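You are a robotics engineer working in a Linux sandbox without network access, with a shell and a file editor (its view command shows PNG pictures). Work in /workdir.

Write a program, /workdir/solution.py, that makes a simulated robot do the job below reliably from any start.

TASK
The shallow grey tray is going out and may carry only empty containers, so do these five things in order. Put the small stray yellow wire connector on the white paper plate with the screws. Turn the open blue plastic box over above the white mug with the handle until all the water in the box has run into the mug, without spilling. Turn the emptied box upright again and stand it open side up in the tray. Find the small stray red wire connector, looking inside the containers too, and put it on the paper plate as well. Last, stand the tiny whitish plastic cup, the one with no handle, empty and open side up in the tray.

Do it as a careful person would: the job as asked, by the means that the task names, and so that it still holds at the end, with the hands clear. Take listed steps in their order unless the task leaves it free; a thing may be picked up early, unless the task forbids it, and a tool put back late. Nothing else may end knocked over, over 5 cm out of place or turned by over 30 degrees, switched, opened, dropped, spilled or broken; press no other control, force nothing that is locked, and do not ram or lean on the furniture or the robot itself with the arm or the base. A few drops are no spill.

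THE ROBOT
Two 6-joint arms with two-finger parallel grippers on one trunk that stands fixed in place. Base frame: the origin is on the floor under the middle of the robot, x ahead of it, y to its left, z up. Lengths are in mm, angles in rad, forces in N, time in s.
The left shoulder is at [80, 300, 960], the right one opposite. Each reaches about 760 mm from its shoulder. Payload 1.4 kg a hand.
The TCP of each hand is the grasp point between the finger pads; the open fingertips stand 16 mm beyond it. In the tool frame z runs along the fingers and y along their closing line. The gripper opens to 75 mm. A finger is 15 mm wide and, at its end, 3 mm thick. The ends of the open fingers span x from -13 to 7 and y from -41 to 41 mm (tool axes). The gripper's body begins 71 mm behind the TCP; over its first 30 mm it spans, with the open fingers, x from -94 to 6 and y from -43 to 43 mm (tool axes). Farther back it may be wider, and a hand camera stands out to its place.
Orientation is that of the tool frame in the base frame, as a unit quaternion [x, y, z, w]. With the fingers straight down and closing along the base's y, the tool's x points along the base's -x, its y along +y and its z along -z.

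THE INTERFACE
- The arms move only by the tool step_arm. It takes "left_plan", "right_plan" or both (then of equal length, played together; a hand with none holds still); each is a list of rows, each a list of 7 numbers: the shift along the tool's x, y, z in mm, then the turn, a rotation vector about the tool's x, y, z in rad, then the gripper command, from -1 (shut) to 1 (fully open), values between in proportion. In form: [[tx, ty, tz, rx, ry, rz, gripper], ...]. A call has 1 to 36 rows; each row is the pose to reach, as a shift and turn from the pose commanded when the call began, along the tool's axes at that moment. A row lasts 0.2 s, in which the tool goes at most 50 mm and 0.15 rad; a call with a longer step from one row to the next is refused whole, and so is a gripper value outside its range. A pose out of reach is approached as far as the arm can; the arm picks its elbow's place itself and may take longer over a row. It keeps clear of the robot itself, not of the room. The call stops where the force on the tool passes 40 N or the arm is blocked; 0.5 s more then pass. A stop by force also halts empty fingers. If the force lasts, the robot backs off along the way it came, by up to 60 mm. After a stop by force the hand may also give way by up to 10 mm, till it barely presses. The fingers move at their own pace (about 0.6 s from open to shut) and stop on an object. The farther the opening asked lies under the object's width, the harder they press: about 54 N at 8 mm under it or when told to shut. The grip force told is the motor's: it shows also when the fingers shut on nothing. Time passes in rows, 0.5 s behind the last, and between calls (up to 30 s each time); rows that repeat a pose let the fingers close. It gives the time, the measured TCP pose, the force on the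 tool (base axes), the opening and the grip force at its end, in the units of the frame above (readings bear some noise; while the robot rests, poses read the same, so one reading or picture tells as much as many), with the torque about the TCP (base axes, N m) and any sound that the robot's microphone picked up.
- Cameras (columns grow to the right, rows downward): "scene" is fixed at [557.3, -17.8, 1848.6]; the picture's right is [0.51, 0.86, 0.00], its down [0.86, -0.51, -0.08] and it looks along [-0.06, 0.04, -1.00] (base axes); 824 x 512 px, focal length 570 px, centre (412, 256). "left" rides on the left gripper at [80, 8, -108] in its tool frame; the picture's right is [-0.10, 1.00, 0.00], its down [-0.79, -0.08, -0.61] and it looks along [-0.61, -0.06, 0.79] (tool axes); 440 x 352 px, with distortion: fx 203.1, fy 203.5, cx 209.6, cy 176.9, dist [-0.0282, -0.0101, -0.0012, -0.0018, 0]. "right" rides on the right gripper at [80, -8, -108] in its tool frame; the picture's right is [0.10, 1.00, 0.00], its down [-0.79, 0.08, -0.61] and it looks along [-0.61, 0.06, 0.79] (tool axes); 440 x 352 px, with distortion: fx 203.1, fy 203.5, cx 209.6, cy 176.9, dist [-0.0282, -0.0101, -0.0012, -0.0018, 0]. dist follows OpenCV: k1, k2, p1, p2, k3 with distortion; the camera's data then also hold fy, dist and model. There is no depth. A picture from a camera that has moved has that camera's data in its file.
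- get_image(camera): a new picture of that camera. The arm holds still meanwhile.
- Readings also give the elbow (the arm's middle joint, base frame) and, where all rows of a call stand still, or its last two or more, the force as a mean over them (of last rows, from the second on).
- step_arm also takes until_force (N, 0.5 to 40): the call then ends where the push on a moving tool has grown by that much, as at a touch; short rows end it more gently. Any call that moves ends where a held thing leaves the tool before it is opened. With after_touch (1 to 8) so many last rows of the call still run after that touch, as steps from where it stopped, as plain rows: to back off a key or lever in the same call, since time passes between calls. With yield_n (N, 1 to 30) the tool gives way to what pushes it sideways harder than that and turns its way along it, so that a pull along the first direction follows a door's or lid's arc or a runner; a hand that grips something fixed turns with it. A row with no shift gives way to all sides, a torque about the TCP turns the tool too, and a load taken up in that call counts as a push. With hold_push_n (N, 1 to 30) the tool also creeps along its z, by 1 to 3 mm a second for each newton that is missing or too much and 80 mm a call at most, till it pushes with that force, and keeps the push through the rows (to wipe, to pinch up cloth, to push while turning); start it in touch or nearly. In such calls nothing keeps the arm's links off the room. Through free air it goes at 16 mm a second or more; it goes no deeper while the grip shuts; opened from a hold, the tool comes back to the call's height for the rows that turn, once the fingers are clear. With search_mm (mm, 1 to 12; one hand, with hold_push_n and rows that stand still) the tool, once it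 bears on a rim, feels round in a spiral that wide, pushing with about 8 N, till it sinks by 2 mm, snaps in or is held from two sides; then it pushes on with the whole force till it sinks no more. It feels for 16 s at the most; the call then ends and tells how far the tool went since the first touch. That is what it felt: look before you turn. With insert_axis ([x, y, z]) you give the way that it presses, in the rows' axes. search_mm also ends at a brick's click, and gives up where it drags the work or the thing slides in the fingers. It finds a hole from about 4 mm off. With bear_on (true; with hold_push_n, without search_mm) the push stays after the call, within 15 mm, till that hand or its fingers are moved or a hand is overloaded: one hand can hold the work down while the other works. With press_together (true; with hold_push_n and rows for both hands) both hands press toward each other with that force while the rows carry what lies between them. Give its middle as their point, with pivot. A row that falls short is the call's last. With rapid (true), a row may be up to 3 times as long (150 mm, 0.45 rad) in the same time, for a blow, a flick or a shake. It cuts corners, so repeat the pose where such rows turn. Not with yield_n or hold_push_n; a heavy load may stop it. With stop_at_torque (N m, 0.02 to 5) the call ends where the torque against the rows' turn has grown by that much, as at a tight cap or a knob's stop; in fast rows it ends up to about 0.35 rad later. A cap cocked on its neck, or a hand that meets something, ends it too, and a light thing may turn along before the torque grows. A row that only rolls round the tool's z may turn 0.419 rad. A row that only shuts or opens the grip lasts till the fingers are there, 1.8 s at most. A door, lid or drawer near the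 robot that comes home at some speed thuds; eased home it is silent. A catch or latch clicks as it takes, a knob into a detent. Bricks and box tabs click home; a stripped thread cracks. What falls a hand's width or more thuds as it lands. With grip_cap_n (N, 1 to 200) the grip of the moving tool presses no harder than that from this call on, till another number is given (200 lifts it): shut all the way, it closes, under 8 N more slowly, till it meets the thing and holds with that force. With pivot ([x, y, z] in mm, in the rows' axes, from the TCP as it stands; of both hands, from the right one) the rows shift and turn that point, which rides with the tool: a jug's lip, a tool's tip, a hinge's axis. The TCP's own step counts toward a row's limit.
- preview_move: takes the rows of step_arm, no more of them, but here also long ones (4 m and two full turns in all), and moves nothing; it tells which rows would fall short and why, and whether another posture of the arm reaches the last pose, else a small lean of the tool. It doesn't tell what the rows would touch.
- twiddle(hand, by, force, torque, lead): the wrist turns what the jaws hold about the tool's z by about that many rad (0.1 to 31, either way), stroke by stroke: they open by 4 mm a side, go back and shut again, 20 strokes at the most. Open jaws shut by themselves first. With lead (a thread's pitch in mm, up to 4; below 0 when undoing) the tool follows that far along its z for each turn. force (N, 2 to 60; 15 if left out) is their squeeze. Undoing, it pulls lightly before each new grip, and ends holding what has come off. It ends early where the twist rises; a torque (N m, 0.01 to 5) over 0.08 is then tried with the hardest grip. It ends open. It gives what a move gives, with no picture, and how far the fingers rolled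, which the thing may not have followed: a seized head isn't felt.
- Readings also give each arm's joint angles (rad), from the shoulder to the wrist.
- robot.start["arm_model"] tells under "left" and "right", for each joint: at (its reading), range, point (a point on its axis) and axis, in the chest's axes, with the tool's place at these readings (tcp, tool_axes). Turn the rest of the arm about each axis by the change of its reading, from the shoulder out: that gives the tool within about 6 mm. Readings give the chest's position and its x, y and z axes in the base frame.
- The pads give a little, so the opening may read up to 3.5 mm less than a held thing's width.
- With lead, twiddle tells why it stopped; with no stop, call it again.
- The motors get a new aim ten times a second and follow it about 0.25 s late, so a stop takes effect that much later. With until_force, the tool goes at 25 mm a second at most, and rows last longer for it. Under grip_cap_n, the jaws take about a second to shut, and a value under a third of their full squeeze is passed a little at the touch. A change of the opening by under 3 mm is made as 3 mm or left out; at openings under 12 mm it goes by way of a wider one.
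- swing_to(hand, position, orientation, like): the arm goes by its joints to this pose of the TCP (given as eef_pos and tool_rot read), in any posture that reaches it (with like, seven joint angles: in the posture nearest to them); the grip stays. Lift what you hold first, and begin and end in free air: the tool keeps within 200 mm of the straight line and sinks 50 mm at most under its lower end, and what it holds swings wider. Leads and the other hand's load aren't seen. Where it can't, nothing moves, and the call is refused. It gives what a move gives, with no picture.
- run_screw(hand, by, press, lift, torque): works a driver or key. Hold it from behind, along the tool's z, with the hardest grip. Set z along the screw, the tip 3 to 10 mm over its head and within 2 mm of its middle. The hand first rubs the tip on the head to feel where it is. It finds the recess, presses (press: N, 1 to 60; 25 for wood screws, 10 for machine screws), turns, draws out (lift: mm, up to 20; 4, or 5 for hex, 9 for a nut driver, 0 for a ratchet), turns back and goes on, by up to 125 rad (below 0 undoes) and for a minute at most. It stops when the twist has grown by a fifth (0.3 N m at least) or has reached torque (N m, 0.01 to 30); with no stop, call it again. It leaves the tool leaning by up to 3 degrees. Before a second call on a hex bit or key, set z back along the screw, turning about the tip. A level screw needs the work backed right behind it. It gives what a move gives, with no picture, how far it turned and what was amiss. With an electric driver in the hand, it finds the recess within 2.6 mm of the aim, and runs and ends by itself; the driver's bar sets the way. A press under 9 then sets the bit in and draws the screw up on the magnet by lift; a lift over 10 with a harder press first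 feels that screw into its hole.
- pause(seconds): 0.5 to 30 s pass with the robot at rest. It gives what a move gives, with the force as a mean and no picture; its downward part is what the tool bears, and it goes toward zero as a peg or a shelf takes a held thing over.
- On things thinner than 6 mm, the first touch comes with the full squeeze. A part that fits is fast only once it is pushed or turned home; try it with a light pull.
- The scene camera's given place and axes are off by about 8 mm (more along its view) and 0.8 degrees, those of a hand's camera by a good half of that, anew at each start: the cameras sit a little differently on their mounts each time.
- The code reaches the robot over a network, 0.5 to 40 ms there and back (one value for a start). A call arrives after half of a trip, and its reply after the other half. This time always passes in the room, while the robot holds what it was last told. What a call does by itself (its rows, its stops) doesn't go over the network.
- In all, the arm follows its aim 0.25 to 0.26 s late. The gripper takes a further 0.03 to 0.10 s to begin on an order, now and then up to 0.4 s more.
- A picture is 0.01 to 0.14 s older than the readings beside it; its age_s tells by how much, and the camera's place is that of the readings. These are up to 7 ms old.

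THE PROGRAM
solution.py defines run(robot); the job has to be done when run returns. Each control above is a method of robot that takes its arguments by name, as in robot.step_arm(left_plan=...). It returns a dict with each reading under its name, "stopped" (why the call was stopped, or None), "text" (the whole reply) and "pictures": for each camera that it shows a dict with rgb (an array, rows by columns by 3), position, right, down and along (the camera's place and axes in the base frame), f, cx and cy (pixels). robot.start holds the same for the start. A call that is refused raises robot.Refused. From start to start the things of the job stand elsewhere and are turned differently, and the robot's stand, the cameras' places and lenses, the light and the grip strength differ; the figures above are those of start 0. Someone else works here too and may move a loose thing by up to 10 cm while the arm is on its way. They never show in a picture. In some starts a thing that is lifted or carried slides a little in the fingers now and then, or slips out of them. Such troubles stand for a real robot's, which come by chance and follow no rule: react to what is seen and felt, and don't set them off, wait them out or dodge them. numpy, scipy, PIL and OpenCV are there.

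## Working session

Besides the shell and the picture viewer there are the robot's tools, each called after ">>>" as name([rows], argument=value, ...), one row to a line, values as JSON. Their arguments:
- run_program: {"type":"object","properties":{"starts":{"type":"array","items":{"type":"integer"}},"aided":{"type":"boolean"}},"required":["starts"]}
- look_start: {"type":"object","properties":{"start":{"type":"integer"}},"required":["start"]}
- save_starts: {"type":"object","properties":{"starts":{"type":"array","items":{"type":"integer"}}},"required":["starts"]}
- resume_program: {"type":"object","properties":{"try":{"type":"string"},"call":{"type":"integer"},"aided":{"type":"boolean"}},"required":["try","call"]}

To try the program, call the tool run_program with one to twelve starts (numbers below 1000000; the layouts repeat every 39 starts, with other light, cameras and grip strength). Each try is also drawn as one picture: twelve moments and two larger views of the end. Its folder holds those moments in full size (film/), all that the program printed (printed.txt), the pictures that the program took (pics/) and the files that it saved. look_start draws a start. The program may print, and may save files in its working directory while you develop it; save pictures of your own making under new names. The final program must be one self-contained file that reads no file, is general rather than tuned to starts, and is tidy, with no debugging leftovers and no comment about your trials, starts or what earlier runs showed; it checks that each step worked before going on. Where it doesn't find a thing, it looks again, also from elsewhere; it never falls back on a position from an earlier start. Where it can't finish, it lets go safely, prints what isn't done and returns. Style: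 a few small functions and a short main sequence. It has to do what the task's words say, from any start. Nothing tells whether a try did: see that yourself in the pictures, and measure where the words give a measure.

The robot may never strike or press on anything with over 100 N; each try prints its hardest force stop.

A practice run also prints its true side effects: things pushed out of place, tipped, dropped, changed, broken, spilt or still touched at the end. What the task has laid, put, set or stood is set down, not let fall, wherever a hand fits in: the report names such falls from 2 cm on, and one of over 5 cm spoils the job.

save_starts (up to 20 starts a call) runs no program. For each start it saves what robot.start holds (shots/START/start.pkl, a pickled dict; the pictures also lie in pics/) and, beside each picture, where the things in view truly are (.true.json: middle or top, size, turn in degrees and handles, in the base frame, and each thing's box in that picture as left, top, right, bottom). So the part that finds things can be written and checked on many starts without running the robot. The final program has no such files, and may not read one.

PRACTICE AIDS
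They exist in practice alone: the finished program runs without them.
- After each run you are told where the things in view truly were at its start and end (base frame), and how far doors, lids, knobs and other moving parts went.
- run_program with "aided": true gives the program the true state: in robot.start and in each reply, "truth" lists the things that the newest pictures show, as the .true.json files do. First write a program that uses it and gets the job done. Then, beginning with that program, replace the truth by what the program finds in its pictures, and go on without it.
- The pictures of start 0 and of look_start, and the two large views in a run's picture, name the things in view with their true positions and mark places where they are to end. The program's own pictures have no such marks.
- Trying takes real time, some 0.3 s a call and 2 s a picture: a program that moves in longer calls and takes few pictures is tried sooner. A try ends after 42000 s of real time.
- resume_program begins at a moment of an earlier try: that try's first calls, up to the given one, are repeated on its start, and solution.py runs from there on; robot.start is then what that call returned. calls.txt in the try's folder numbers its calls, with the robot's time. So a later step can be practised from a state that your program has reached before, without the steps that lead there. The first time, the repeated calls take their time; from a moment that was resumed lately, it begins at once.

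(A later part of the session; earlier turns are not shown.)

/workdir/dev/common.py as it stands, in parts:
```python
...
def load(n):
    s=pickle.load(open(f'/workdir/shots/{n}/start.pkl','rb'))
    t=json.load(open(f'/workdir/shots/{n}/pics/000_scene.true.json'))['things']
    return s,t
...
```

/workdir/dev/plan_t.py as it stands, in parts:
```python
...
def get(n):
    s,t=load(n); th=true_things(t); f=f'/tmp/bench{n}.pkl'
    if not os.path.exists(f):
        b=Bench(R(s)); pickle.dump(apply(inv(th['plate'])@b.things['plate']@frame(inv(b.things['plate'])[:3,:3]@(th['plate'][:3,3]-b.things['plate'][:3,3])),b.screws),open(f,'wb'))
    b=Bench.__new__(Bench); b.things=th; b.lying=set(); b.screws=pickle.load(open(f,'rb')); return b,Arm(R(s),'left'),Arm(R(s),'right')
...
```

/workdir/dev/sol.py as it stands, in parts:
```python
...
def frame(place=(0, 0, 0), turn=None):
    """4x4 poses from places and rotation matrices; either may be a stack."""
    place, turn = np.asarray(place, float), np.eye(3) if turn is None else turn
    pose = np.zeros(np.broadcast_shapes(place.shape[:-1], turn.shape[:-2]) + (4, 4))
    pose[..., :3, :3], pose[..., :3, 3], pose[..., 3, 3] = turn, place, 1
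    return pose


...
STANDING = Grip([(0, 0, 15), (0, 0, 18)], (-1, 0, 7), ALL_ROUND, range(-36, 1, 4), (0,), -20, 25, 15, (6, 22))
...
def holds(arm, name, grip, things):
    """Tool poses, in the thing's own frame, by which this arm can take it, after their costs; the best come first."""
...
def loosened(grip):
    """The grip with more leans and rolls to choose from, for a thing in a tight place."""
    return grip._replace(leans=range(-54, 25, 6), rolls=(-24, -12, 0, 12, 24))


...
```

>>> run_program(starts=[2200,2203,2206,2209,2212,2215,2218,2221,2224,2227])

```text
start 2200: the program ran to its end; ended at 330 s after 163 calls; force stops 0; side effects: none; picture: runs/026_start2200/film.png
truly, at the start (base frame, mm): wire connector middle [389.0, 7.0, 764.0], turned 135.0 degrees; paper plate middle [574.0, -157.0, 757.0], turned 135.0 degrees; single outlet box middle [507.0, 240.0, 783.0], turned 161.0 degrees; mug middle [558.0, 110.0, 795.0], turned -147.0 degrees; fixings tray middle [389.0, 7.0, 767.0], turned 135.0 degrees; wire connector middle [264.0, -196.0, 764.0], turned 135.0 degrees; small cup middle [264.0, -196.0, 763.0], turned 135.0 degrees; drink can middle [357.0, -199.0, 808.0], turned 150.0 degrees; wooden stake middle [464.0, -396.0, 755.0], turned 141.0 degrees; cleated plank top middle [416.0, -254.0, 719.0], turned 135.0 degrees; wooden stake middle [370.0, -478.0, 755.0], turned 138.0 degrees; wood screw middle [523.0, -180.0, 756.0], turned 135.0 degrees; wood screw middle [568.0, -199.0, 756.0], turned 150.0 degrees; wood screw middle [544.0, -152.0, 756.0], turned 125.0 degrees; wood screw middle [588.0, -171.0, 756.0], turned 140.0 degrees; layout sheet middle [624.0, 360.0, 748.0], its own corners [[796.0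, 400.0, 748.0], [628.0, 536.0, 745.0], [453.0, 320.0, 748.0], [620.0, 184.0, 744.0]], 100% lying open
truly, at the end (base frame, mm): wire connector middle [584.0, -107.0, 765.0], turned -164.0 degrees; paper plate middle [574.0, -157.0, 757.0], turned 135.0 degrees; single outlet box middle [350.0, 41.0, 786.0], turned 134.0 degrees; mug middle [558.0, 110.0, 795.0], turned -147.0 degrees; fixings tray middle [389.0, 7.0, 767.0], turned 135.0 degrees; wire connector middle [266.0, -190.0, 764.0], turned 116.0 degrees; small cup middle [262.0, -199.0, 763.0], turned 135.0 degrees; wooden stake middle [370.0, -478.0, 755.0], turned 138.0 degrees; cleated plank top middle [416.0, -254.0, 719.0], turned 135.0 degrees; wooden stake middle [464.0, -396.0, 755.0], turned 141.0 degrees
23 40 DROP yellow 7
26 46 Setback: the yellow slipped out of the fingers.
90 176 Setback: the tray is not where it was.
143 274 DROP red 29
146 279 Setback: the red slipped out of the fingers.
149 287 Setback: there is no way to take the red.
163 287 Not done: the red to the plate; the cup to the tray.
163 287 real 1331

start 2203: the program ran to its end; ended at 343 s after 170 calls; force stops 0; side effects: none; picture: runs/026_start2203/film.png
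truly, at the start (base frame, mm): wire connector middle [424.0, -28.0, 764.0], turned 135.0 degrees; paper plate middle [610.0, -192.0, 757.0], turned 135.0 degrees; single outlet box middle [515.0, 206.0, 782.0], turned -41.0 degrees; mug middle [584.0, 71.0, 795.0], turned -83.0 degrees; fixings tray middle [424.0, -28.0, 767.0], turned 135.0 degrees; wire connector middle [299.0, -232.0, 764.0], turned 135.0 degrees; small cup middle [299.0, -232.0, 763.0], turned 135.0 degrees; drink can middle [393.0, -235.0, 808.0], turned 150.0 degrees; cleated plank top middle [451.0, -289.0, 719.0], turned 135.0 degrees; work glove middle [155.0, -270.0, 754.0]; wooden stake middle [499.0, -431.0, 755.0], turned 141.0 degrees; wooden stake middle [405.0, -514.0, 755.0], turned 138.0 degrees; wood screw middle [559.0, -215.0, 756.0], turned 135.0 degrees; layout sheet middle [660.0, 325.0, 748.0], its own corners [[831.0, 365.0, 748.0], [664.0, 501.0, 745.0], [488.0, 284.0, 748.0], [656.0, 148.0, 744.0]], 100% lying open; wood screw middle [579.0, -187.0, 756.0], turned 125.0 degrees; wood screw middle [603.0, -234.0, 756.0], turned 150.0 degrees
truly, at the end (base frame, mm): wire connector middle [581.0, -144.0, 765.0], turned 121.0 degrees; paper plate middle [610.0, -192.0, 757.0], turned 135.0 degrees; single outlet box middle [394.0, 2.0, 786.0], turned -60.0 degrees; mug middle [584.0, 71.0, 795.0], turned -83.0 degrees; fixings tray middle [424.0, -28.0, 767.0], turned 135.0 degrees; wire connector middle [551.0, -184.0, 765.0], turned 30.0 degrees; small cup middle [448.0, -73.0, 767.0], turned -45.0 degrees; wooden stake middle [405.0, -514.0, 755.0], turned 138.0 degrees; cleated plank top middle [451.0, -289.0, 719.0], turned 135.0 degrees; work glove middle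 [-13.0, -499.0, 754.0]; wooden stake middle [499.0, -431.0, 755.0], turned 141.0 degrees
24 37 DROP yellow 24
27 43 Setback: the yellow slipped out of the fingers.
105 205 DROP red 11
108 211 Setback: the red slipped out of the fingers.
141 278 DROP cup 20
144 287 Setback: the cup slipped out of the fingers.
170 343 The job is done.
170 343 real 1374

start 2206: the program ran to its end; ended at 257 s after 118 calls; force stops 0; side effects: none; picture: runs/026_start2206/film.png
truly, at the start (base frame, mm): wire connector middle [424.0, 42.0, 764.0], turned 135.0 degrees; paper plate middle [610.0, -122.0, 757.0], turned 135.0 degrees; single outlet box middle [468.0, 218.0, 782.0], turned 82.0 degrees; mug middle [576.0, 130.0, 795.0], turned 73.0 degrees; fixings tray middle [424.0, 42.0, 767.0], turned 135.0 degrees; wire connector middle [299.0, -161.0, 764.0], turned 135.0 degrees; small cup middle [299.0, -161.0, 763.0], turned 135.0 degrees; drink can middle [393.0, -164.0, 808.0], turned 150.0 degrees; wooden stake middle [499.0, -360.0, 755.0], turned 141.0 degrees; cleated plank top middle [451.0, -218.0, 719.0], turned 135.0 degrees; wooden stake middle [405.0, -443.0, 755.0], turned 138.0 degrees; wood screw middle [559.0, -144.0, 756.0], turned 135.0 degrees; wood screw middle [603.0, -163.0, 756.0], turned 150.0 degrees; wood screw middle [579.0, -117.0, 756.0], turned 125.0 degrees; work glove middle [155.0, -199.0, 754.0]; wood screw middle [624.0, -136.0, 756.0], turned 140.0 degrees
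truly, at the end (base frame, mm): wire connector middle [610.0, -67.0, 759.0], turned 144.0 degrees; paper plate middle [610.0, -122.0, 757.0], turned 135.0 degrees; single outlet box middle [385.0, 74.0, 786.0], turned 134.0 degrees; mug middle [576.0, 130.0, 795.0], turned 73.0 degrees; fixings tray middle [424.0, 42.0, 767.0], turned 135.0 degrees; wire connector middle [310.0, -156.0, 766.0], turned 130.0 degrees; small cup middle [299.0, -162.0, 763.0], turned 133.0 degrees; wooden stake middle [405.0, -443.0, 755.0], turned 138.0 degrees
25 40 DROP yellow 30
28 46 Setback: the yellow slipped out of the fingers.
96 192 DROP red 28
99 198 Setback: the red slipped out of the fingers.
102 206 Setback: there is no way to take the red.
118 206 Not done: the red to the plate; the cup to the tray.
118 206 real 1154

start 2209: the program ran to its end; ended at 320 s after 160 calls; force stops 0; side effects: none; picture: runs/026_start2209/film.png
truly, at the start (base frame, mm): wire connector middle [389.0, 7.0, 764.0], turned 135.0 degrees; paper plate middle [574.0, -157.0, 757.0], turned 135.0 degrees; single outlet box middle [510.0, 206.0, 782.0], turned 136.0 degrees; mug middle [564.0, 58.0, 795.0], turned -45.0 degrees; fixings tray middle [389.0, 7.0, 767.0], turned 135.0 degrees; wire connector middle [264.0, -196.0, 764.0], turned 135.0 degrees; small cup middle [264.0, -196.0, 763.0], turned 135.0 degrees; drink can middle [357.0, -199.0, 808.0], turned 150.0 degrees; wooden stake middle [464.0, -396.0, 755.0], turned 141.0 degrees; cleated plank top middle [416.0, -254.0, 719.0], turned 135.0 degrees; wooden stake middle [370.0, -478.0, 755.0], turned 138.0 degrees; wood screw middle [523.0, -180.0, 756.0], turned 135.0 degrees; wood screw middle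 [568.0, -199.0, 756.0], turned 150.0 degrees; wood screw middle [544.0, -152.0, 756.0], turned 125.0 degrees; wood screw middle [588.0, -171.0, 756.0], turned 140.0 degrees; layout sheet middle [624.0, 360.0, 748.0], its own corners [[796.0, 400.0, 748.0], [628.0, 536.0, 745.0], [453.0, 320.0, 747.0], [620.0, 184.0, 744.0]], 100% lying open
truly, at the end (base frame, mm): wire connector middle [570.0, -109.0, 765.0], turned 75.0 degrees; paper plate middle [574.0, -157.0, 757.0], turned 135.0 degrees; single outlet box middle [351.0, 43.0, 786.0], turned 135.0 degrees; mug middle [564.0, 58.0, 795.0], turned -45.0 degrees; fixings tray middle [389.0, 7.0, 767.0], turned 135.0 degrees; wire connector middle [613.0, -118.0, 765.0], turned 84.0 degrees; small cup middle [435.0, -6.0, 767.0], turned 175.0 degrees; wooden stake middle [370.0, -478.0, 755.0], turned 138.0 degrees; cleated plank top middle [416.0, -254.0, 719.0], turned 135.0 degrees; wooden stake middle [464.0, -396.0, 755.0], turned 141.0 degrees
21 36 DROP yellow 25
24 42 Setback: the yellow slipped out of the fingers.
94 188 DROP red 8
97 194 Setback: the red slipped out of the fingers.
131 260 DROP cup 7
134 269 Setback: the cup slipped out of the fingers.
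160 320 The job is done.
160 320 real 1262

start 2212: the program ran to its end; ended at 325 s after 155 calls; force stops 0; side effects: none; picture: runs/026_start2212/film.png
truly, at the start (base frame, mm): wire connector middle [389.0, 7.0, 764.0], turned 135.0 degrees; paper plate middle [574.0, -157.0, 757.0], turned 135.0 degrees; single outlet box middle [491.0, 278.0, 783.0], turned 120.0 degrees; mug middle [554.0, 92.0, 795.0], turned -155.0 degrees; fixings tray middle [389.0, 7.0, 767.0], turned 135.0 degrees; wire connector middle [264.0, -196.0, 764.0], turned 135.0 degrees; small cup middle [264.0, -196.0, 763.0], turned 135.0 degrees; drink can middle [357.0, -199.0, 808.0], turned 150.0 degrees; wooden stake middle [464.0, -396.0, 755.0], turned 141.0 degrees; cleated plank top middle [416.0, -254.0, 719.0], turned 135.0 degrees; wooden stake middle [370.0, -478.0, 755.0], turned 138.0 degrees; wood screw middle [523.0, -180.0, 756.0], turned 135.0 degrees; wood screw middle [568.0, -199.0, 756.0], turned 150.0 degrees; wood screw middle [544.0, -152.0, 756.0], turned 125.0 degrees; wood screw middle [588.0, -171.0, 756.0], turned 140.0 degrees; layout sheet middle [624.0, 360.0, 748.0], its own corners [[796.0, 400.0, 748.0], [628.0, 536.0, 745.0], [453.0, 320.0, 748.0], [620.0, 184.0, 744.0]], 100% lying open
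truly, at the end (base frame, mm): wire connector middle [573.0, -115.0, 765.0], turned 138.0 degrees; paper plate middle [575.0, -157.0, 757.0], turned 135.0 degrees; single outlet box middle [360.0, 33.0, 786.0], turned -30.0 degrees; mug middle [554.0, 92.0, 795.0], turned -155.0 degrees; fixings tray middle [389.0, 7.0, 767.0], turned 135.0 degrees; wire connector middle [610.0, -119.0, 765.0], turned 62.0 degrees; small cup middle [428.0, -33.0, 767.0], turned 17.0 degrees; wooden stake middle [370.0, -478.0, 755.0], turned 138.0 degrees; cleated plank top middle [416.0, -254.0, 719.0], turned 135.0 degrees; wooden stake middle [464.0, -396.0, 755.0], turned 141.0 degrees
21 36 DROP yellow 26
24 42 Setback: the yellow slipped out of the fingers.
93 199 DROP red 16
96 205 Setback: the red slipped out of the fingers.
130 271 DROP cup 14
133 280 Setback: the cup slipped out of the fingers.
155 325 The job is done.
155 325 real 1255

start 2215: the program ran to its end; ended at 338 s after 167 calls; force stops 0; side effects: none; picture: runs/026_start2215/film.png
truly, at the start (base frame, mm): wire connector middle [424.0, 42.0, 764.0], turned 135.0 degrees; paper plate middle [610.0, -122.0, 757.0], turned 135.0 degrees; single outlet box middle [537.0, 269.0, 782.0], turned 21.0 degrees; mug middle [593.0, 138.0, 795.0], turned -113.0 degrees; fixings tray middle [424.0, 42.0, 767.0], turned 135.0 degrees; wire connector middle [299.0, -161.0, 764.0], turned 135.0 degrees; small cup middle [299.0, -161.0, 763.0], turned 135.0 degrees; drink can middle [393.0, -164.0, 808.0], turned 150.0 degrees; wooden stake middle [499.0, -360.0, 755.0], turned 141.0 degrees; cleated plank top middle [451.0, -218.0, 719.0], turned 135.0 degrees; wooden stake middle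 [405.0, -443.0, 755.0], turned 138.0 degrees; wood screw middle [559.0, -144.0, 756.0], turned 135.0 degrees; wood screw middle [603.0, -163.0, 756.0], turned 150.0 degrees; wood screw middle [579.0, -117.0, 756.0], turned 125.0 degrees; work glove middle [155.0, -199.0, 754.0]; wood screw middle [624.0, -136.0, 756.0], turned 140.0 degrees
truly, at the end (base frame, mm): wire connector middle [598.0, -67.0, 765.0], turned 151.0 degrees; paper plate middle [610.0, -122.0, 757.0], turned 135.0 degrees; single outlet box middle [387.0, 77.0, 786.0], turned 133.0 degrees; mug middle [593.0, 138.0, 795.0], turned -113.0 degrees; fixings tray middle [424.0, 42.0, 767.0], turned 135.0 degrees; wire connector middle [550.0, -113.0, 765.0], turned 105.0 degrees; small cup middle [435.0, 1.0, 767.0], turned 137.0 degrees; wooden stake middle [405.0, -443.0, 755.0], turned 138.0 degrees
23 38 DROP yellow 13
26 44 Setback: the yellow slipped out of the fingers.
99 201 DROP red 22
102 207 Setback: the red slipped out of the fingers.
140 277 DROP cup 15
143 286 Setback: the cup slipped out of the fingers.
167 338 The job is done.
167 338 real 1339

start 2218: the program ran to its end; ended at 347 s after 172 calls; force stops 0; side effects: none; picture: runs/026_start2218/film.png
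truly, at the start (base frame, mm): wire connector middle [389.0, 7.0, 764.0], turned 135.0 degrees; paper plate middle [574.0, -157.0, 757.0], turned 135.0 degrees; single outlet box middle [470.0, 165.0, 782.0], turned 160.0 degrees; mug middle [564.0, 58.0, 795.0], turned -45.0 degrees; fixings tray middle [389.0, 7.0, 767.0], turned 135.0 degrees; wire connector middle [264.0, -196.0, 764.0], turned 135.0 degrees; small cup middle [264.0, -196.0, 763.0], turned 135.0 degrees; drink can middle [357.0, -199.0, 808.0], turned 150.0 degrees; wooden stake middle [464.0, -396.0, 755.0], turned 141.0 degrees; cleated plank top middle [416.0, -254.0, 719.0], turned 135.0 degrees; wooden stake middle [370.0, -478.0, 755.0], turned 138.0 degrees; wood screw middle [523.0, -180.0, 756.0], turned 135.0 degrees; wood screw middle [568.0, -199.0, 756.0], turned 150.0 degrees; wood screw middle [544.0, -152.0, 756.0], turned 125.0 degrees; wood screw middle [588.0, -171.0, 756.0], turned 140.0 degrees; layout sheet middle [624.0, 360.0, 748.0], its own corners [[796.0, 400.0, 748.0], [628.0, 536.0, 745.0], [453.0, 320.0, 747.0], [620.0, 184.0, 744.0]], 100% lying open
truly, at the end (base frame, mm): wire connector middle [592.0, -111.0, 765.0], turned 107.0 degrees; paper plate middle [574.0, -157.0, 757.0], turned 135.0 degrees; single outlet box middle [351.0, 41.0, 786.0], turned -47.0 degrees; mug middle [564.0, 58.0, 795.0], turned -45.0 degrees; fixings tray middle [389.0, 7.0, 767.0], turned 135.0 degrees; wire connector middle [547.0, -109.0, 765.0], turned 75.0 degrees; small cup middle [418.0, -33.0, 767.0], turned -179.0 degrees; wooden stake middle [370.0, -478.0, 755.0], turned 138.0 degrees; cleated plank top middle [416.0, -254.0, 719.0], turned 135.0 degrees;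 wooden stake middle [464.0, -396.0, 755.0], turned 141.0 degrees; work glove middle [-48.0, -464.0, 754.0]
24 41 DROP yellow 11
27 47 Setback: the yellow slipped out of the fingers.
101 210 DROP red 31
104 216 Setback: the red slipped out of the fingers.
142 287 DROP cup 21
145 295 Setback: the cup slipped out of the fingers.
172 347 The job is done.
172 347 real 1376

start 2221: the program ran to its end; ended at 406 s after 126 calls; force stops 0; side effects: wire connector was let fall 3 cm into its place; picture: runs/026_start2221/film.png
truly, at the start (base frame, mm): wire connector middle [424.0, 42.0, 764.0], turned 135.0 degrees; paper plate middle [610.0, -122.0, 757.0], turned 135.0 degrees; single outlet box middle [533.0, 188.0, 782.0], turned -40.0 degrees; mug middle [600.0, 93.0, 795.0], turned -45.0 degrees; fixings tray middle [424.0, 42.0, 767.0], turned 135.0 degrees; wire connector middle [299.0, -161.0, 764.0], turned 135.0 degrees; small cup middle [299.0, -161.0, 763.0], turned 135.0 degrees; drink can middle [393.0, -164.0, 808.0], turned 150.0 degrees; wooden stake middle [499.0, -360.0, 755.0], turned 141.0 degrees; cleated plank top middle [451.0, -218.0, 719.0], turned 135.0 degrees; wooden stake middle [405.0, -443.0, 755.0], turned 138.0 degrees; wood screw middle [559.0, -144.0, 756.0], turned 135.0 degrees; wood screw middle [603.0, -163.0, 756.0], turned 150.0 degrees; wood screw middle [579.0, -117.0, 756.0], turned 125.0 degrees; work glove middle [155.0, -199.0, 754.0]; wood screw middle [624.0, -136.0, 756.0], turned 140.0 degrees
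truly, at the end (base frame, mm): wire connector middle [447.0, 55.0, 758.0], turned 119.0 degrees; paper plate middle [610.0, -122.0, 757.0], turned 135.0 degrees; single outlet box middle [533.0, 188.0, 782.0], turned -40.0 degrees; mug middle [600.0, 93.0, 795.0], turned -45.0 degrees; fixings tray middle [424.0, 42.0, 767.0], turned 135.0 degrees; wire connector middle [299.0, -161.0, 764.0], turned 135.0 degrees; small cup middle [299.0, -161.0, 763.0], turned 135.0 degrees; wooden stake middle [405.0, -443.0, 755.0], turned 138.0 degrees
26 41 DROP yellow 28
29 47 Setback: the yellow slipped out of the fingers.
35 66 Setback: the yellow has moved.
44 102 Setback: the can seems to have moved.
126 406 Not done: the yellow to the plate; the box to the tray; the red to the plate; the cup to the tray.
126 406 real 870

start 2224: the program ran to its end; ended at 413 s after 135 calls; force stops 0; side effects: none; picture: runs/026_start2224/film.png
truly, at the start (base frame, mm): wire connector middle [460.0, 7.0, 764.0], turned 135.0 degrees; paper plate middle [645.0, -157.0, 757.0], turned 135.0 degrees; single outlet box middle [564.0, 185.0, 782.0], turned 157.0 degrees; mug middle [608.0, 85.0, 795.0], turned -133.0 degrees; fixings tray middle [460.0, 7.0, 767.0], turned 135.0 degrees; wire connector middle [334.0, -196.0, 764.0], turned 135.0 degrees; small cup middle [334.0, -196.0, 763.0], turned 135.0 degrees; drink can middle [428.0, -199.0, 808.0], turned 150.0 degrees; cleated plank top middle [487.0, -254.0, 719.0], turned 135.0 degrees; wooden stake middle [535.0, -396.0, 755.0], turned 141.0 degrees; wooden stake middle [440.0, -478.0, 755.0], turned 138.0 degrees; work glove middle [191.0, -235.0, 754.0]; wood screw middle [594.0, -180.0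, 756.0], turned 135.0 degrees; wood screw middle [639.0, -199.0, 756.0], turned 150.0 degrees; wood screw middle [614.0, -152.0, 756.0], turned 125.0 degrees; wood screw middle [659.0, -171.0, 756.0], turned 140.0 degrees
truly, at the end (base frame, mm): wire connector middle [442.0, -11.0, 758.0], turned 136.0 degrees; paper plate middle [645.0, -157.0, 757.0], turned 135.0 degrees; single outlet box middle [564.0, 185.0, 782.0], turned 157.0 degrees; mug middle [608.0, 85.0, 795.0], turned -133.0 degrees; fixings tray middle [460.0, 7.0, 767.0], turned 135.0 degrees; wire connector middle [334.0, -196.0, 764.0], turned 135.0 degrees; small cup middle [334.0, -196.0, 763.0], turned 135.0 degrees; wooden stake middle [440.0, -478.0, 755.0], turned 138.0 degrees; cleated plank top middle [487.0, -254.0, 719.0], turned 135.0 degrees
24 38 DROP yellow 26
27 43 Setback: the yellow slipped out of the fingers.
33 64 Setback: the yellow has moved.
56 144 Setback: the cup seems to have moved.
135 413 Not done: the yellow to the plate; the box to the tray; the red to the plate; the cup to the tray.
135 413 real 866

start 2227: the program ran to its end; ended at 265 s after 124 calls; force stops 0; side effects: wire connector was let fall 3 cm into its place; picture: runs/026_start2227/film.png
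truly, at the start (base frame, mm): wire connector middle [389.0, 7.0, 764.0], turned 135.0 degrees; paper plate middle [574.0, -157.0, 757.0], turned 135.0 degrees; single outlet box middle [404.0, 197.0, 782.0], turned -84.0 degrees; mug middle [534.0, 111.0, 795.0], turned 13.0 degrees; fixings tray middle [389.0, 7.0, 767.0], turned 135.0 degrees; wire connector middle [264.0, -196.0, 764.0], turned 135.0 degrees; small cup middle [264.0, -196.0, 763.0], turned 135.0 degrees; drink can middle [357.0, -199.0, 808.0], turned 150.0 degrees; wooden stake middle [464.0, -396.0, 755.0], turned 141.0 degrees; cleated plank top middle [416.0, -254.0, 719.0], turned 135.0 degrees; wooden stake middle [370.0, -478.0, 755.0], turned 138.0 degrees; wood screw middle [523.0, -180.0, 756.0], turned 135.0 degrees; wood screw middle [568.0, -199.0, 756.0], turned 150.0 degrees; wood screw middle [544.0, -152.0, 756.0], turned 125.0 degrees; wood screw middle [588.0, -171.0, 756.0], turned 140.0 degrees; layout sheet middle [624.0, 360.0, 748.0], its own corners [[796.0, 400.0, 748.0], [628.0, 536.0, 745.0], [453.0, 320.0, 747.0], [620.0, 184.0, 744.0]], 100% lying open
truly, at the end (base frame, mm): wire connector middle [582.0, -111.0, 765.0], turned 15.0 degrees; paper plate middle [574.0, -157.0, 757.0], turned 135.0 degrees; single outlet box middle [350.0, 42.0, 786.0], turned -46.0 degrees; mug middle [534.0, 111.0, 795.0], turned 13.0 degrees; fixings tray middle [389.0, 7.0, 767.0], turned 135.0 degrees; wire connector middle [260.0, -194.0, 764.0], turned 119.0 degrees; small cup middle [270.0, -194.0, 763.0], turned 134.0 degrees; wooden stake middle [370.0, -478.0, 755.0], turned 138.0 degrees; cleated plank top middle [416.0, -254.0, 719.0], turned 135.0 degrees;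 wooden stake middle [464.0, -396.0, 755.0], turned 141.0 degrees
20 35 DROP yellow 11
23 41 Setback: the yellow slipped out of the fingers.
102 203 DROP red 26
105 208 Setback: the red slipped out of the fingers.
108 216 Setback: there is no way to take the red.
124 216 Not done: the red to the plate; the cup to the tray.
124 216 real 1173
```

```bash
cd /workdir/runs; sed -n 22,62p 026_start2221/trace.txt | cut -c1-170; echo; sed -n 20,50p 026_start2224/trace.txt | cut -c1-170; echo; for r in 2200 2206 2227; do grep -A6 "DROP red" 026_start$r/trace.txt | tail -3| cut -c1-200; done
```

```text
35 66  look r 194 (-1.8 0.5 0.7) 1.0 w 25.3
35 66   check yellow 0.86 (4.9 2.8) 40.0 LIES
35 66 Setback: the yellow has moved.
37 74 SURVEY pla 1.09/0.62, tra 1.02/0.55, box 0.93/0.56, mug 1.03/0.56, cup 1.57/0.47, can 0.41/-, yel 0.80/- MOVED 7, red 0.72/- blue 0.00
37 74 PICK yellow right 0.8 (-0 -36 0) open 25
39 85  watch box 0.87, can 0.96, cup -, mug 0.99, pla 1.00, tra -
40 85  look r 199 (-0.0 0.1 0.0) 0.1 w 25.3
40 85   check yellow 0.85 (6.3 2.8) 40.0 LIES
40 85 Setback: the yellow has moved.
42 92 SURVEY pla 1.09/0.62, tra 1.02/0.55, box 0.93/0.56, mug 1.03/0.56, cup 1.57/0.47, can 0.41/-, yel 0.80/-, red 0.71/- blue 0.00
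42 92 PICK yellow right 1.7 (15 -20 0) open 26
44 102  watch box 1.04, can 0.40, mug 0.45
44 102 Setback: the can seems to have moved.
46 109 SURVEY pla 1.09/0.61, tra 1.02/0.55, box 0.93/0.56, mug 1.03/0.56, cup 1.56/0.46, can 0.41/-, yel 0.80/-, red 0.72/- blue 0.00
46 109 PICK yellow right 1.6 (-0 -20 0) open 26
48 119  watch box 0.87, cup -, mug 0.54, pla 1.00, tra 1.06
49 119  look r 128 (0.4 -0.9 -0.1) 0.6 w 25.3
49 119   check yellow 0.89 (-4.2 -4.2) 0.0 
49 119 Setback: the yellow has moved.
51 127 SURVEY pla 1.09/0.61, tra 1.02/0.55, box 0.93/0.56, mug 1.03/0.56, cup 1.58/0.47, can 0.41/-, yel 0.80/-, red 0.72/- blue 0.00
51 127 PICK yellow right 0.8 (105 -36 0) open 25
53 139  watch box 1.01, cup -, mug 0.87, pla 0.98, tra 1.02
54 139  look r 187 (0.1 -0.5 -0.7) 0.4 w 25.3
54 139   check yellow 0.91 (6.3 1.4) 30.0 LIES
54 139 Setback: the yellow has moved.
56 147 SURVEY pla 1.09/0.62, tra 1.02/0.55, box 0.93/0.56, mug 1.03/0.56, cup 1.57/0.47, can 0.41/-, yel 0.80/-, red 0.72/- blue 0.00
56 147 PICK yellow right 1.7 (15 -20 0) open 26
58 157  watch box 0.94, cup -, mug 0.48, pla 1.00, tra 1.06
59 157  look r 142 (-0.2 -0.1 0.1) 0.2 w 25.3
59 157   check yellow 0.86 (-4.2 -4.2) 0.0 
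59 157 Setback: the yellow has moved.
61 165 SURVEY pla 1.09/0.61, tra 1.02/0.55, box 0.93/0.56, mug 1.03/0.56, cup 1.59/0.47, can 0.41/-, yel 0.80/-, red 0.72/- blue 0.00
61 165 PICK yellow right 0.8 (15 -36 0) open 25
63 176  watch box 0.90, cup -, mug 0.98, pla 1.00, tra 1.04
64 176  look r 156 (0.7 0.5 -0.0) 0.4 w 25.3
64 176   check yellow 0.85 (4.9 3.5) 40.0 LIES
64 176 Setback: the yellow has moved.
66 184 SURVEY pla 1.09/0.61, tra 1.02/0.55, box 0.93/0.56, mug 1.04/0.56, cup 1.56/0.46, can 0.41/-, yel 0.80/- MOVED 8, red 0.72/- blue 0.00
66 184 PICK yellow right 0.8 (105 -36 0) open 25
68 196  watch box 1.01, cup -, mug 0.87, pla 0.98, tra 1.02
69 196  look r 170 (-0.1 -0.3 0.2) 0.2 w 25.3

30 51 PICK yellow right 0.7 (120 -36 0) open 25
32 64  watch box 1.01, can 0.92, cup 0.48, mug 1.01, pla 1.02, tra 1.04
33 64  look r 220 (2.7 -5.1 0.3) 1.8 w 25.1
33 64   check yellow 0.89 (-3.5 -2.1) -130.0 LIES
33 64 Setback: the yellow has moved.
35 72 SURVEY pla 1.16/0.61, tra 1.05/0.61, box 1.04/0.56, mug 1.04/0.58, cup 1.64/0.45, can 0.38/-, yel 0.81/-, red 0.57/- blue 0.00
35 72 PICK yellow right 1.4 (180 -10 0) open 26
37 82  watch box 1.03, can 0.97, cup 1.03, mug 1.02, pla 1.00, tra -
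38 82  look r 215 (1.0 -1.2 0.3) 0.3 w 25.1
38 82   check yellow 0.94 (1.4 -0.7) 0.0 
38 82 Setback: the yellow has moved.
40 89 SURVEY pla 1.16/0.61, tra 1.06/0.61, box 1.05/0.56, mug 1.05/0.57, cup 1.64/0.46, can 0.38/-, yel 0.81/- MOVED 4, red 0.59/- blue 0.00
40 89 PICK yellow right 0.6 (-45 -36 0) open 25
42 101  watch box 0.99, can 0.99, cup 1.01, mug 1.01, pla 0.99, tra 0.95
43 101  look r 163 (0.9 0.2 0.3) 0.7 w 25.1
43 101   check yellow 0.91 (-2.8 -2.8) -140.0 LIES
43 101 Setback: the yellow has moved.
45 108 SURVEY pla 1.16/0.61, tra 1.05/0.61, box 1.04/0.56, mug 1.04/0.58, cup 1.63/0.45, can 0.38/- MOVED 4, yel 0.81/-, red 0.57/- blue 0.00
45 108 PICK yellow right 1.5 (165 -10 0) open 26
47 118  watch box 1.04, can 0.96, cup 1.03, mug 0.97, pla 1.01, tra 1.07
48 118  look r 230 (-0.5 0.1 0.2) 0.6 w 25.1
48 118   check yellow 0.93 (0.7 0.7) 10.0 LIES
50 122  slide (-0.1 -0.5 0.4) F (-3 -4 0)
51 122  look r 194 (-0.2 -0.9 0.3) 0.5 w 25.1
51 122   check yellow 0.91 (-2.1 -2.1) 0.0 
51 122 Setback: the yellow has moved.
52 125  slide (0.8 -0.6 -1.6) F (-0 -1 -1)
54 131 SURVEY pla 1.16/0.61, tra 1.05/0.61, box 1.05/0.56, mug 1.05/0.57, cup 1.64/0.45, can 0.38/- MOVED 4, yel 0.81/- MOVED 6, red 0.57/- blue 0.00
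54 131 PICK yellow right 0.7 (120 -36 0) open 25
56 144  watch cup 0.41
56 144 Setback: the cup seems to have moved.

147 280  fingers (25,) 24.8 0.0
149 287 SURVEY pla 1.11/0.62, tra 0.85/0.57, box 0.93/0.53, mug 1.01/0.56, cup 1.14/0.46 MOVED 3, can 0.33/-, yel 0.78/-, red 0.77/- blue 1.00
149 287 PICK red right inf None open 25
100 199  fingers (25,) 25.1 0.1
102 206 SURVEY pla 1.05/0.57, tra 0.85/0.59, box 0.86/0.57, mug 0.97/0.51, cup 1.53/0.51, can 0.47/-, yel 0.74/-, red 0.83/- blue 1.00
102 206 PICK red right inf None open 25
106 210  fingers (25,) 25.0 0.0
108 216 SURVEY pla 1.14/0.61, tra 0.75/0.63, box 0.89/0.52, mug 1.03/0.53, cup 1.63/0.49 MOVED 7, can 0.38/-, yel 0.67/-, red 0.64/- blue 0.87
108 216 PICK red right inf None open 25
```

```bash
cd /workdir/dev; cat plan_t.py | head -30; cat > snug.py <<'E'
from plan_t import *
import sol as S,sys,time
G={'loose':S.loosened(S.STANDING),
 'A19z20':S.loosened(S.STANDING._replace(points=[(0,0,20)],opening=19)),
 'B18z19p10':S.loosened(S.STANDING._replace(points=[(0,0,19)],pad=(-1,0,10),opening=18)),
 'C18z20p11':S.loosened(S.STANDING._replace(points=[(0,0,20)],pad=(-1,0,11),opening=18))}
for n in map(int,sys.argv[1:]):
    b0,L,R=get(n); th=dict(b0.things); b=pickle.load(open(f'/tmp/B{n}.pkl','rb')); b.screws=b0.screws
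    for k,g in G.items():
        line='%d %-10s'%(n,k); t=time.time()
        for r in (8,11,13,15):
            line+=' |%d:'%r
            for a in np.arange(6)*np.pi/3:
                b.things=dict(th); b.things['red']=S.frame(th['cup'][:3,3]+[r*np.cos(a),r*np.sin(a),4])
                h=S.holds(R,'red',g,b.things); line+=' %4.1f'%(h[0][0] if h else np.inf)
        print(line,'%.1fs'%((time.time()-t)/24),flush=True)
E
export OMP_NUM_THREADS=1; (python3 snug.py 16 2 > /tmp/a.txt &); python3 snug.py 22 0; sleep 3; cat /tmp/a.txt
```

```text
from truth import *; from common import *
import pickle,time,sol,os,sys
np.set_printoptions(precision=1,suppress=True,linewidth=200)
class R:
    def __init__(s,st): s.start=st
    def get_image(s,camera): return s.start
def desc(h):
    return 'turn %4.0f lean %3.0f roll %3.0f'%(np.degrees(np.arctan2(-h[0,1],h[1,1])),np.degrees(np.arcsin(h[2,0])),np.degrees(np.arcsin(h[2,1])))
def get(n):
    s,t=load(n); th=true_things(t); f=f'/tmp/bench{n}.pkl'
    if not os.path.exists(f):
        b=Bench(R(s)); pickle.dump(apply(inv(th['plate'])@b.things['plate']@frame(inv(b.things['plate'])[:3,:3]@(th['plate'][:3,3]-b.things['plate'][:3,3])),b.screws),open(f,'wb'))
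    b=Bench.__new__(Bench); b.things=th; b.lying=set(); b.screws=pickle.load(open(f,'rb')); return b,Arm(R(s),'left'),Arm(R(s),'right')
if __name__=='__main__':
  for n in map(int,sys.argv[1:]) if len(sys.argv)>1 else range(39):
    b,L,Rr=get(n); t0=time.time(); line=f'{n:2d}'
    for name,arm in(('yellow',Rr),('box',L),('red',Rr),('cup',Rr)):
        c,g,h=best_hold(arm,name,b,name=='box')
        if h is None: line+=f' | {name} NONE({len(holds(arm,name,b))})'; b.things.pop(name); continue
        c2,p=best_spot(arm,name,g,h,spots(name,b),b.things); line+=f' | {name[0]}{"W" if g is END_WALL else ""} {c:.1f}({c2:.1f}) {desc(h)[15:18]}'
        if name=='box': c3,po=best_pour(arm,h,b.things); line+=f' pour {c3:.1f} {np.degrees(po).round().astype(int).tolist()}'
        b.things[name]=p
    print(line,'%.0fs'%(time.time()-t0))
22 loose      |8:  inf  inf  4.8  inf  3.9  3.8 |11:  inf  inf  inf  inf  inf  inf |13:  inf  inf  inf  inf  inf  inf |15:  4.1  4.5  7.0  2.6  6.4  inf 0.8s
22 A19z20     |8:  2.5  1.4  1.0  2.4  0.9  0.9 |11:  inf  inf  2.9  inf  2.1  2.8 |13:  inf  inf  inf  inf  inf  inf |15:  inf  inf  inf  inf  inf  inf 0.4s
22 B18z19p10  |8:  1.7  0.6  0.7  1.6  0.6  0.5 |11:  inf  1.7  2.3  inf  1.9  1.7 |13:  inf  3.9  inf  inf  inf  inf |15:  inf  inf  inf  inf  inf  inf 0.4s
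22 C18z20p11  |8:  1.1  0.4  0.5  1.0  0.5  0.5 |11:  5.5  0.9  1.6  inf  1.5  1.0 |13:  inf  2.3  3.3  inf  3.0  2.4 |15:  inf  inf  inf  inf  inf  inf 0.4s
0 loose      |8:  inf  inf  4.8  inf  3.8  3.8 |11:  inf  inf  inf  inf  inf  inf |13:  inf  inf  inf  inf  inf  inf |15:  4.2  4.1  7.0  2.7  inf  4.0 0.8s
0 A19z20     |8:  2.5  1.3  1.0  2.4  0.8  0.8 |11:  inf  inf  2.9  5.5  2.3  2.7 |13:  inf  inf  inf  inf  inf  inf |15:  inf  inf  inf  inf  inf  inf 0.3s
0 B18z19p10  |8:  1.7  0.6  0.7  1.5  0.7  0.6 |11:  3.9  1.7  2.4  4.5  1.8  1.8 |13:  inf  3.9  inf  inf  inf  3.8 |15:  inf  inf  inf  inf  inf  inf 0.4s
0 C18z20p11  |8:  1.0  0.4  0.5  1.1  0.5  0.3 |11:  3.4  0.9  1.6  3.4  1.6  1.0 |13:  4.0  2.4  3.4  inf  3.0  2.3 |15:  inf  inf  inf  inf  inf  inf 0.4s
16 loose      |8:  inf  inf  5.3  inf  4.3  5.4 |11:  inf  inf  inf  inf  inf  inf |13:  inf  inf  inf  inf  inf  inf |15:  4.1  inf  7.3  2.6  inf  inf 0.8s
16 A19z20     |8:  2.5  2.0  1.0  2.4  1.0  1.3 |11:  inf  inf  4.2  inf  3.2  3.3 |13:  inf  inf  inf  inf  inf  inf |15:  inf  inf  inf  inf  inf  inf 0.3s
16 B18z19p10  |8:  1.7  0.7  0.7  1.6  0.7  0.7 |11:  inf  2.5  2.8  inf  2.5  2.8 |13:  inf  inf  inf  inf  inf  inf |15:  inf  inf  inf  inf  inf  inf 0.3s
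16 C18z20p11  |8:  1.2  0.4  0.5  1.0  0.5  0.4 |11:  7.8  1.8  2.1  inf  2.0  2.4 |13:  inf  3.4  4.2  inf  3.9  4.1 |15:  inf  inf  inf  inf  inf  inf 0.3s
2 loose      |8:  inf  inf  5.3  inf  4.2  4.1 |11:  inf  inf  inf  inf  inf  inf |13:  inf  inf  inf  inf  inf  inf |15:  4.2  3.5  3.5  2.7  3.4  3.4 0.7s
2 A19z20     |8:  1.6  1.4  1.0  1.3  0.9  0.9 |11:  inf  inf  3.2  6.1  2.4  3.0 |13:  inf  inf  inf  inf  inf  inf |15:  inf  inf  inf  inf  inf  inf 0.3s
2 B18z19p10  |8:  0.7  0.7  0.7  1.3  0.7  0.7 |11:  1.6  1.7  2.6  5.0  1.9  1.8 |13:  3.9  3.9  inf  inf  inf  3.8 |15:  inf  inf  inf  inf  inf  inf 0.3s
2 C18z20p11  |8:  0.5  0.4  0.5  1.1  0.5  0.3 |11:  1.0  0.9  1.6  2.4  1.7  1.0 |13:  2.3  2.4  3.4  inf  3.2  2.3 |15:  inf  inf  inf  inf  inf  inf 0.4s
```

```bash
cd /workdir/dev; python3 - <<'E'
s=open('snug.py').read()
i=s.index('G={'); j=s.index('for n in')
s=s[:i]+"""G={'D':S.loosened(S.STANDING._replace(points=[(0,0,20)],pad=(2.5,0,11),opening=17)),
'E':S.loosened(S.STANDING._replace(points=[(0,0,20)],pad=(-4,0,11),opening=17)),
'F':S.loosened(S.STANDING._replace(points=[(0,0,20),(3,0,20),(-3,0,20),(0,3,20),(0,-3,20)],pad=(-1,0,11),opening=18)),
}
"""+s[j:]
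open('snug.py','w').write(s)
E
export OMP_NUM_THREADS=1; (python3 snug.py 16 2 > /tmp/a.txt &); python3 snug.py 22 0; sleep 3; cat /tmp/a.txt
```

```text
22 D          |8:  0.8  0.8  0.7  0.6  0.6  0.6 |11:  2.5  1.8  0.7  2.4  0.6  0.6 |13:  6.1  3.3  1.0  9.3  0.7  0.8 |15:  inf  2.8  1.9  inf  1.4  1.7 0.4s
22 E          |8:  1.2  0.3  0.3  0.6  0.5  0.5 |11:  3.0  0.3  0.7  2.5  2.5  0.5 |13:  5.8  0.8  1.4  inf  4.5  0.9 |15:  inf  2.0  2.6  inf  inf  2.2 0.4s
22 F          |8:  1.1  0.4  0.5  1.2  0.5  0.4 |11:  1.6  0.9  1.2  1.4  1.5  1.0 |13:  3.1  1.6  2.1  3.2  2.0  1.6 |15:  inf  2.9  2.8  4.6  3.6  2.8 2.2s
0 D          |8:  0.9  0.8  0.7  0.6  0.6  0.7 |11:  2.6  1.5  0.7  2.4  0.6  0.7 |13:  inf  3.3  0.9  2.8  0.9  0.9 |15:  4.2  2.7  1.9  3.0  1.4  1.7 0.3s
0 E          |8:  1.1  0.3  0.3  0.6  0.3  0.3 |11:  2.4  0.3  0.7  2.8  2.1  0.4 |13:  3.5  0.7  1.3  4.5  4.5  0.8 |15:  3.9  2.0  2.6  inf  inf  2.1 0.4s
0 F          |8:  1.0  0.3  0.5  1.1  0.5  0.4 |11:  1.6  0.9  1.1  1.5  1.5  1.0 |13:  2.9  1.6  2.3  3.2  2.0  1.5 |15:  3.8  2.9  2.8  4.2  3.6  2.8 2.1s
16 D          |8:  1.0  0.9  0.7  0.7  0.6  0.6 |11:  3.5  1.9  0.7  2.8  0.6  0.6 |13:  8.8  4.3  1.3  9.7  1.0  1.3 |15:  inf  2.9  2.6  inf  2.0  2.4 0.4s
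16 E          |8:  1.3  0.3  0.3  1.1  0.4  0.5 |11:  3.8  0.6  0.7  4.6  2.2  0.7 |13:  inf  1.3  2.0  inf  4.5  2.0 |15:  inf  2.6  4.1  inf  inf  3.5 0.3s
16 F          |8:  1.3  0.4  0.5  1.2  0.6  0.5 |11:  1.8  1.2  1.2  1.5  1.5  1.3 |13:  3.6  1.9  2.4  3.2  2.4  2.4 |15:  inf  3.0  3.3  inf  5.8  3.2 1.9s
2 D          |8:  0.9  0.8  0.7  0.6  0.6  0.7 |11:  1.8  1.7  0.7  0.8  0.6  0.7 |13:  3.5  3.3  0.9  1.0  0.9  0.9 |15:  4.3  2.8  2.2  2.4  1.5  1.8 0.4s
2 E          |8:  0.4  0.3  0.3  0.6  0.3  0.3 |11:  0.4  0.3  0.7  2.8  2.1  0.4 |13:  0.9  0.7  1.3  4.5  4.5  0.9 |15:  2.3  2.0  2.6  inf  inf  2.2 0.4s
2 F          |8:  0.5  0.3  0.5  0.9  0.5  0.4 |11:  0.7  0.9  1.1  1.4  1.5  1.0 |13:  0.9  1.6  2.3  2.4  2.1  1.5 |15:  2.0  2.9  2.8  4.4  3.7  2.8 2.1s
```

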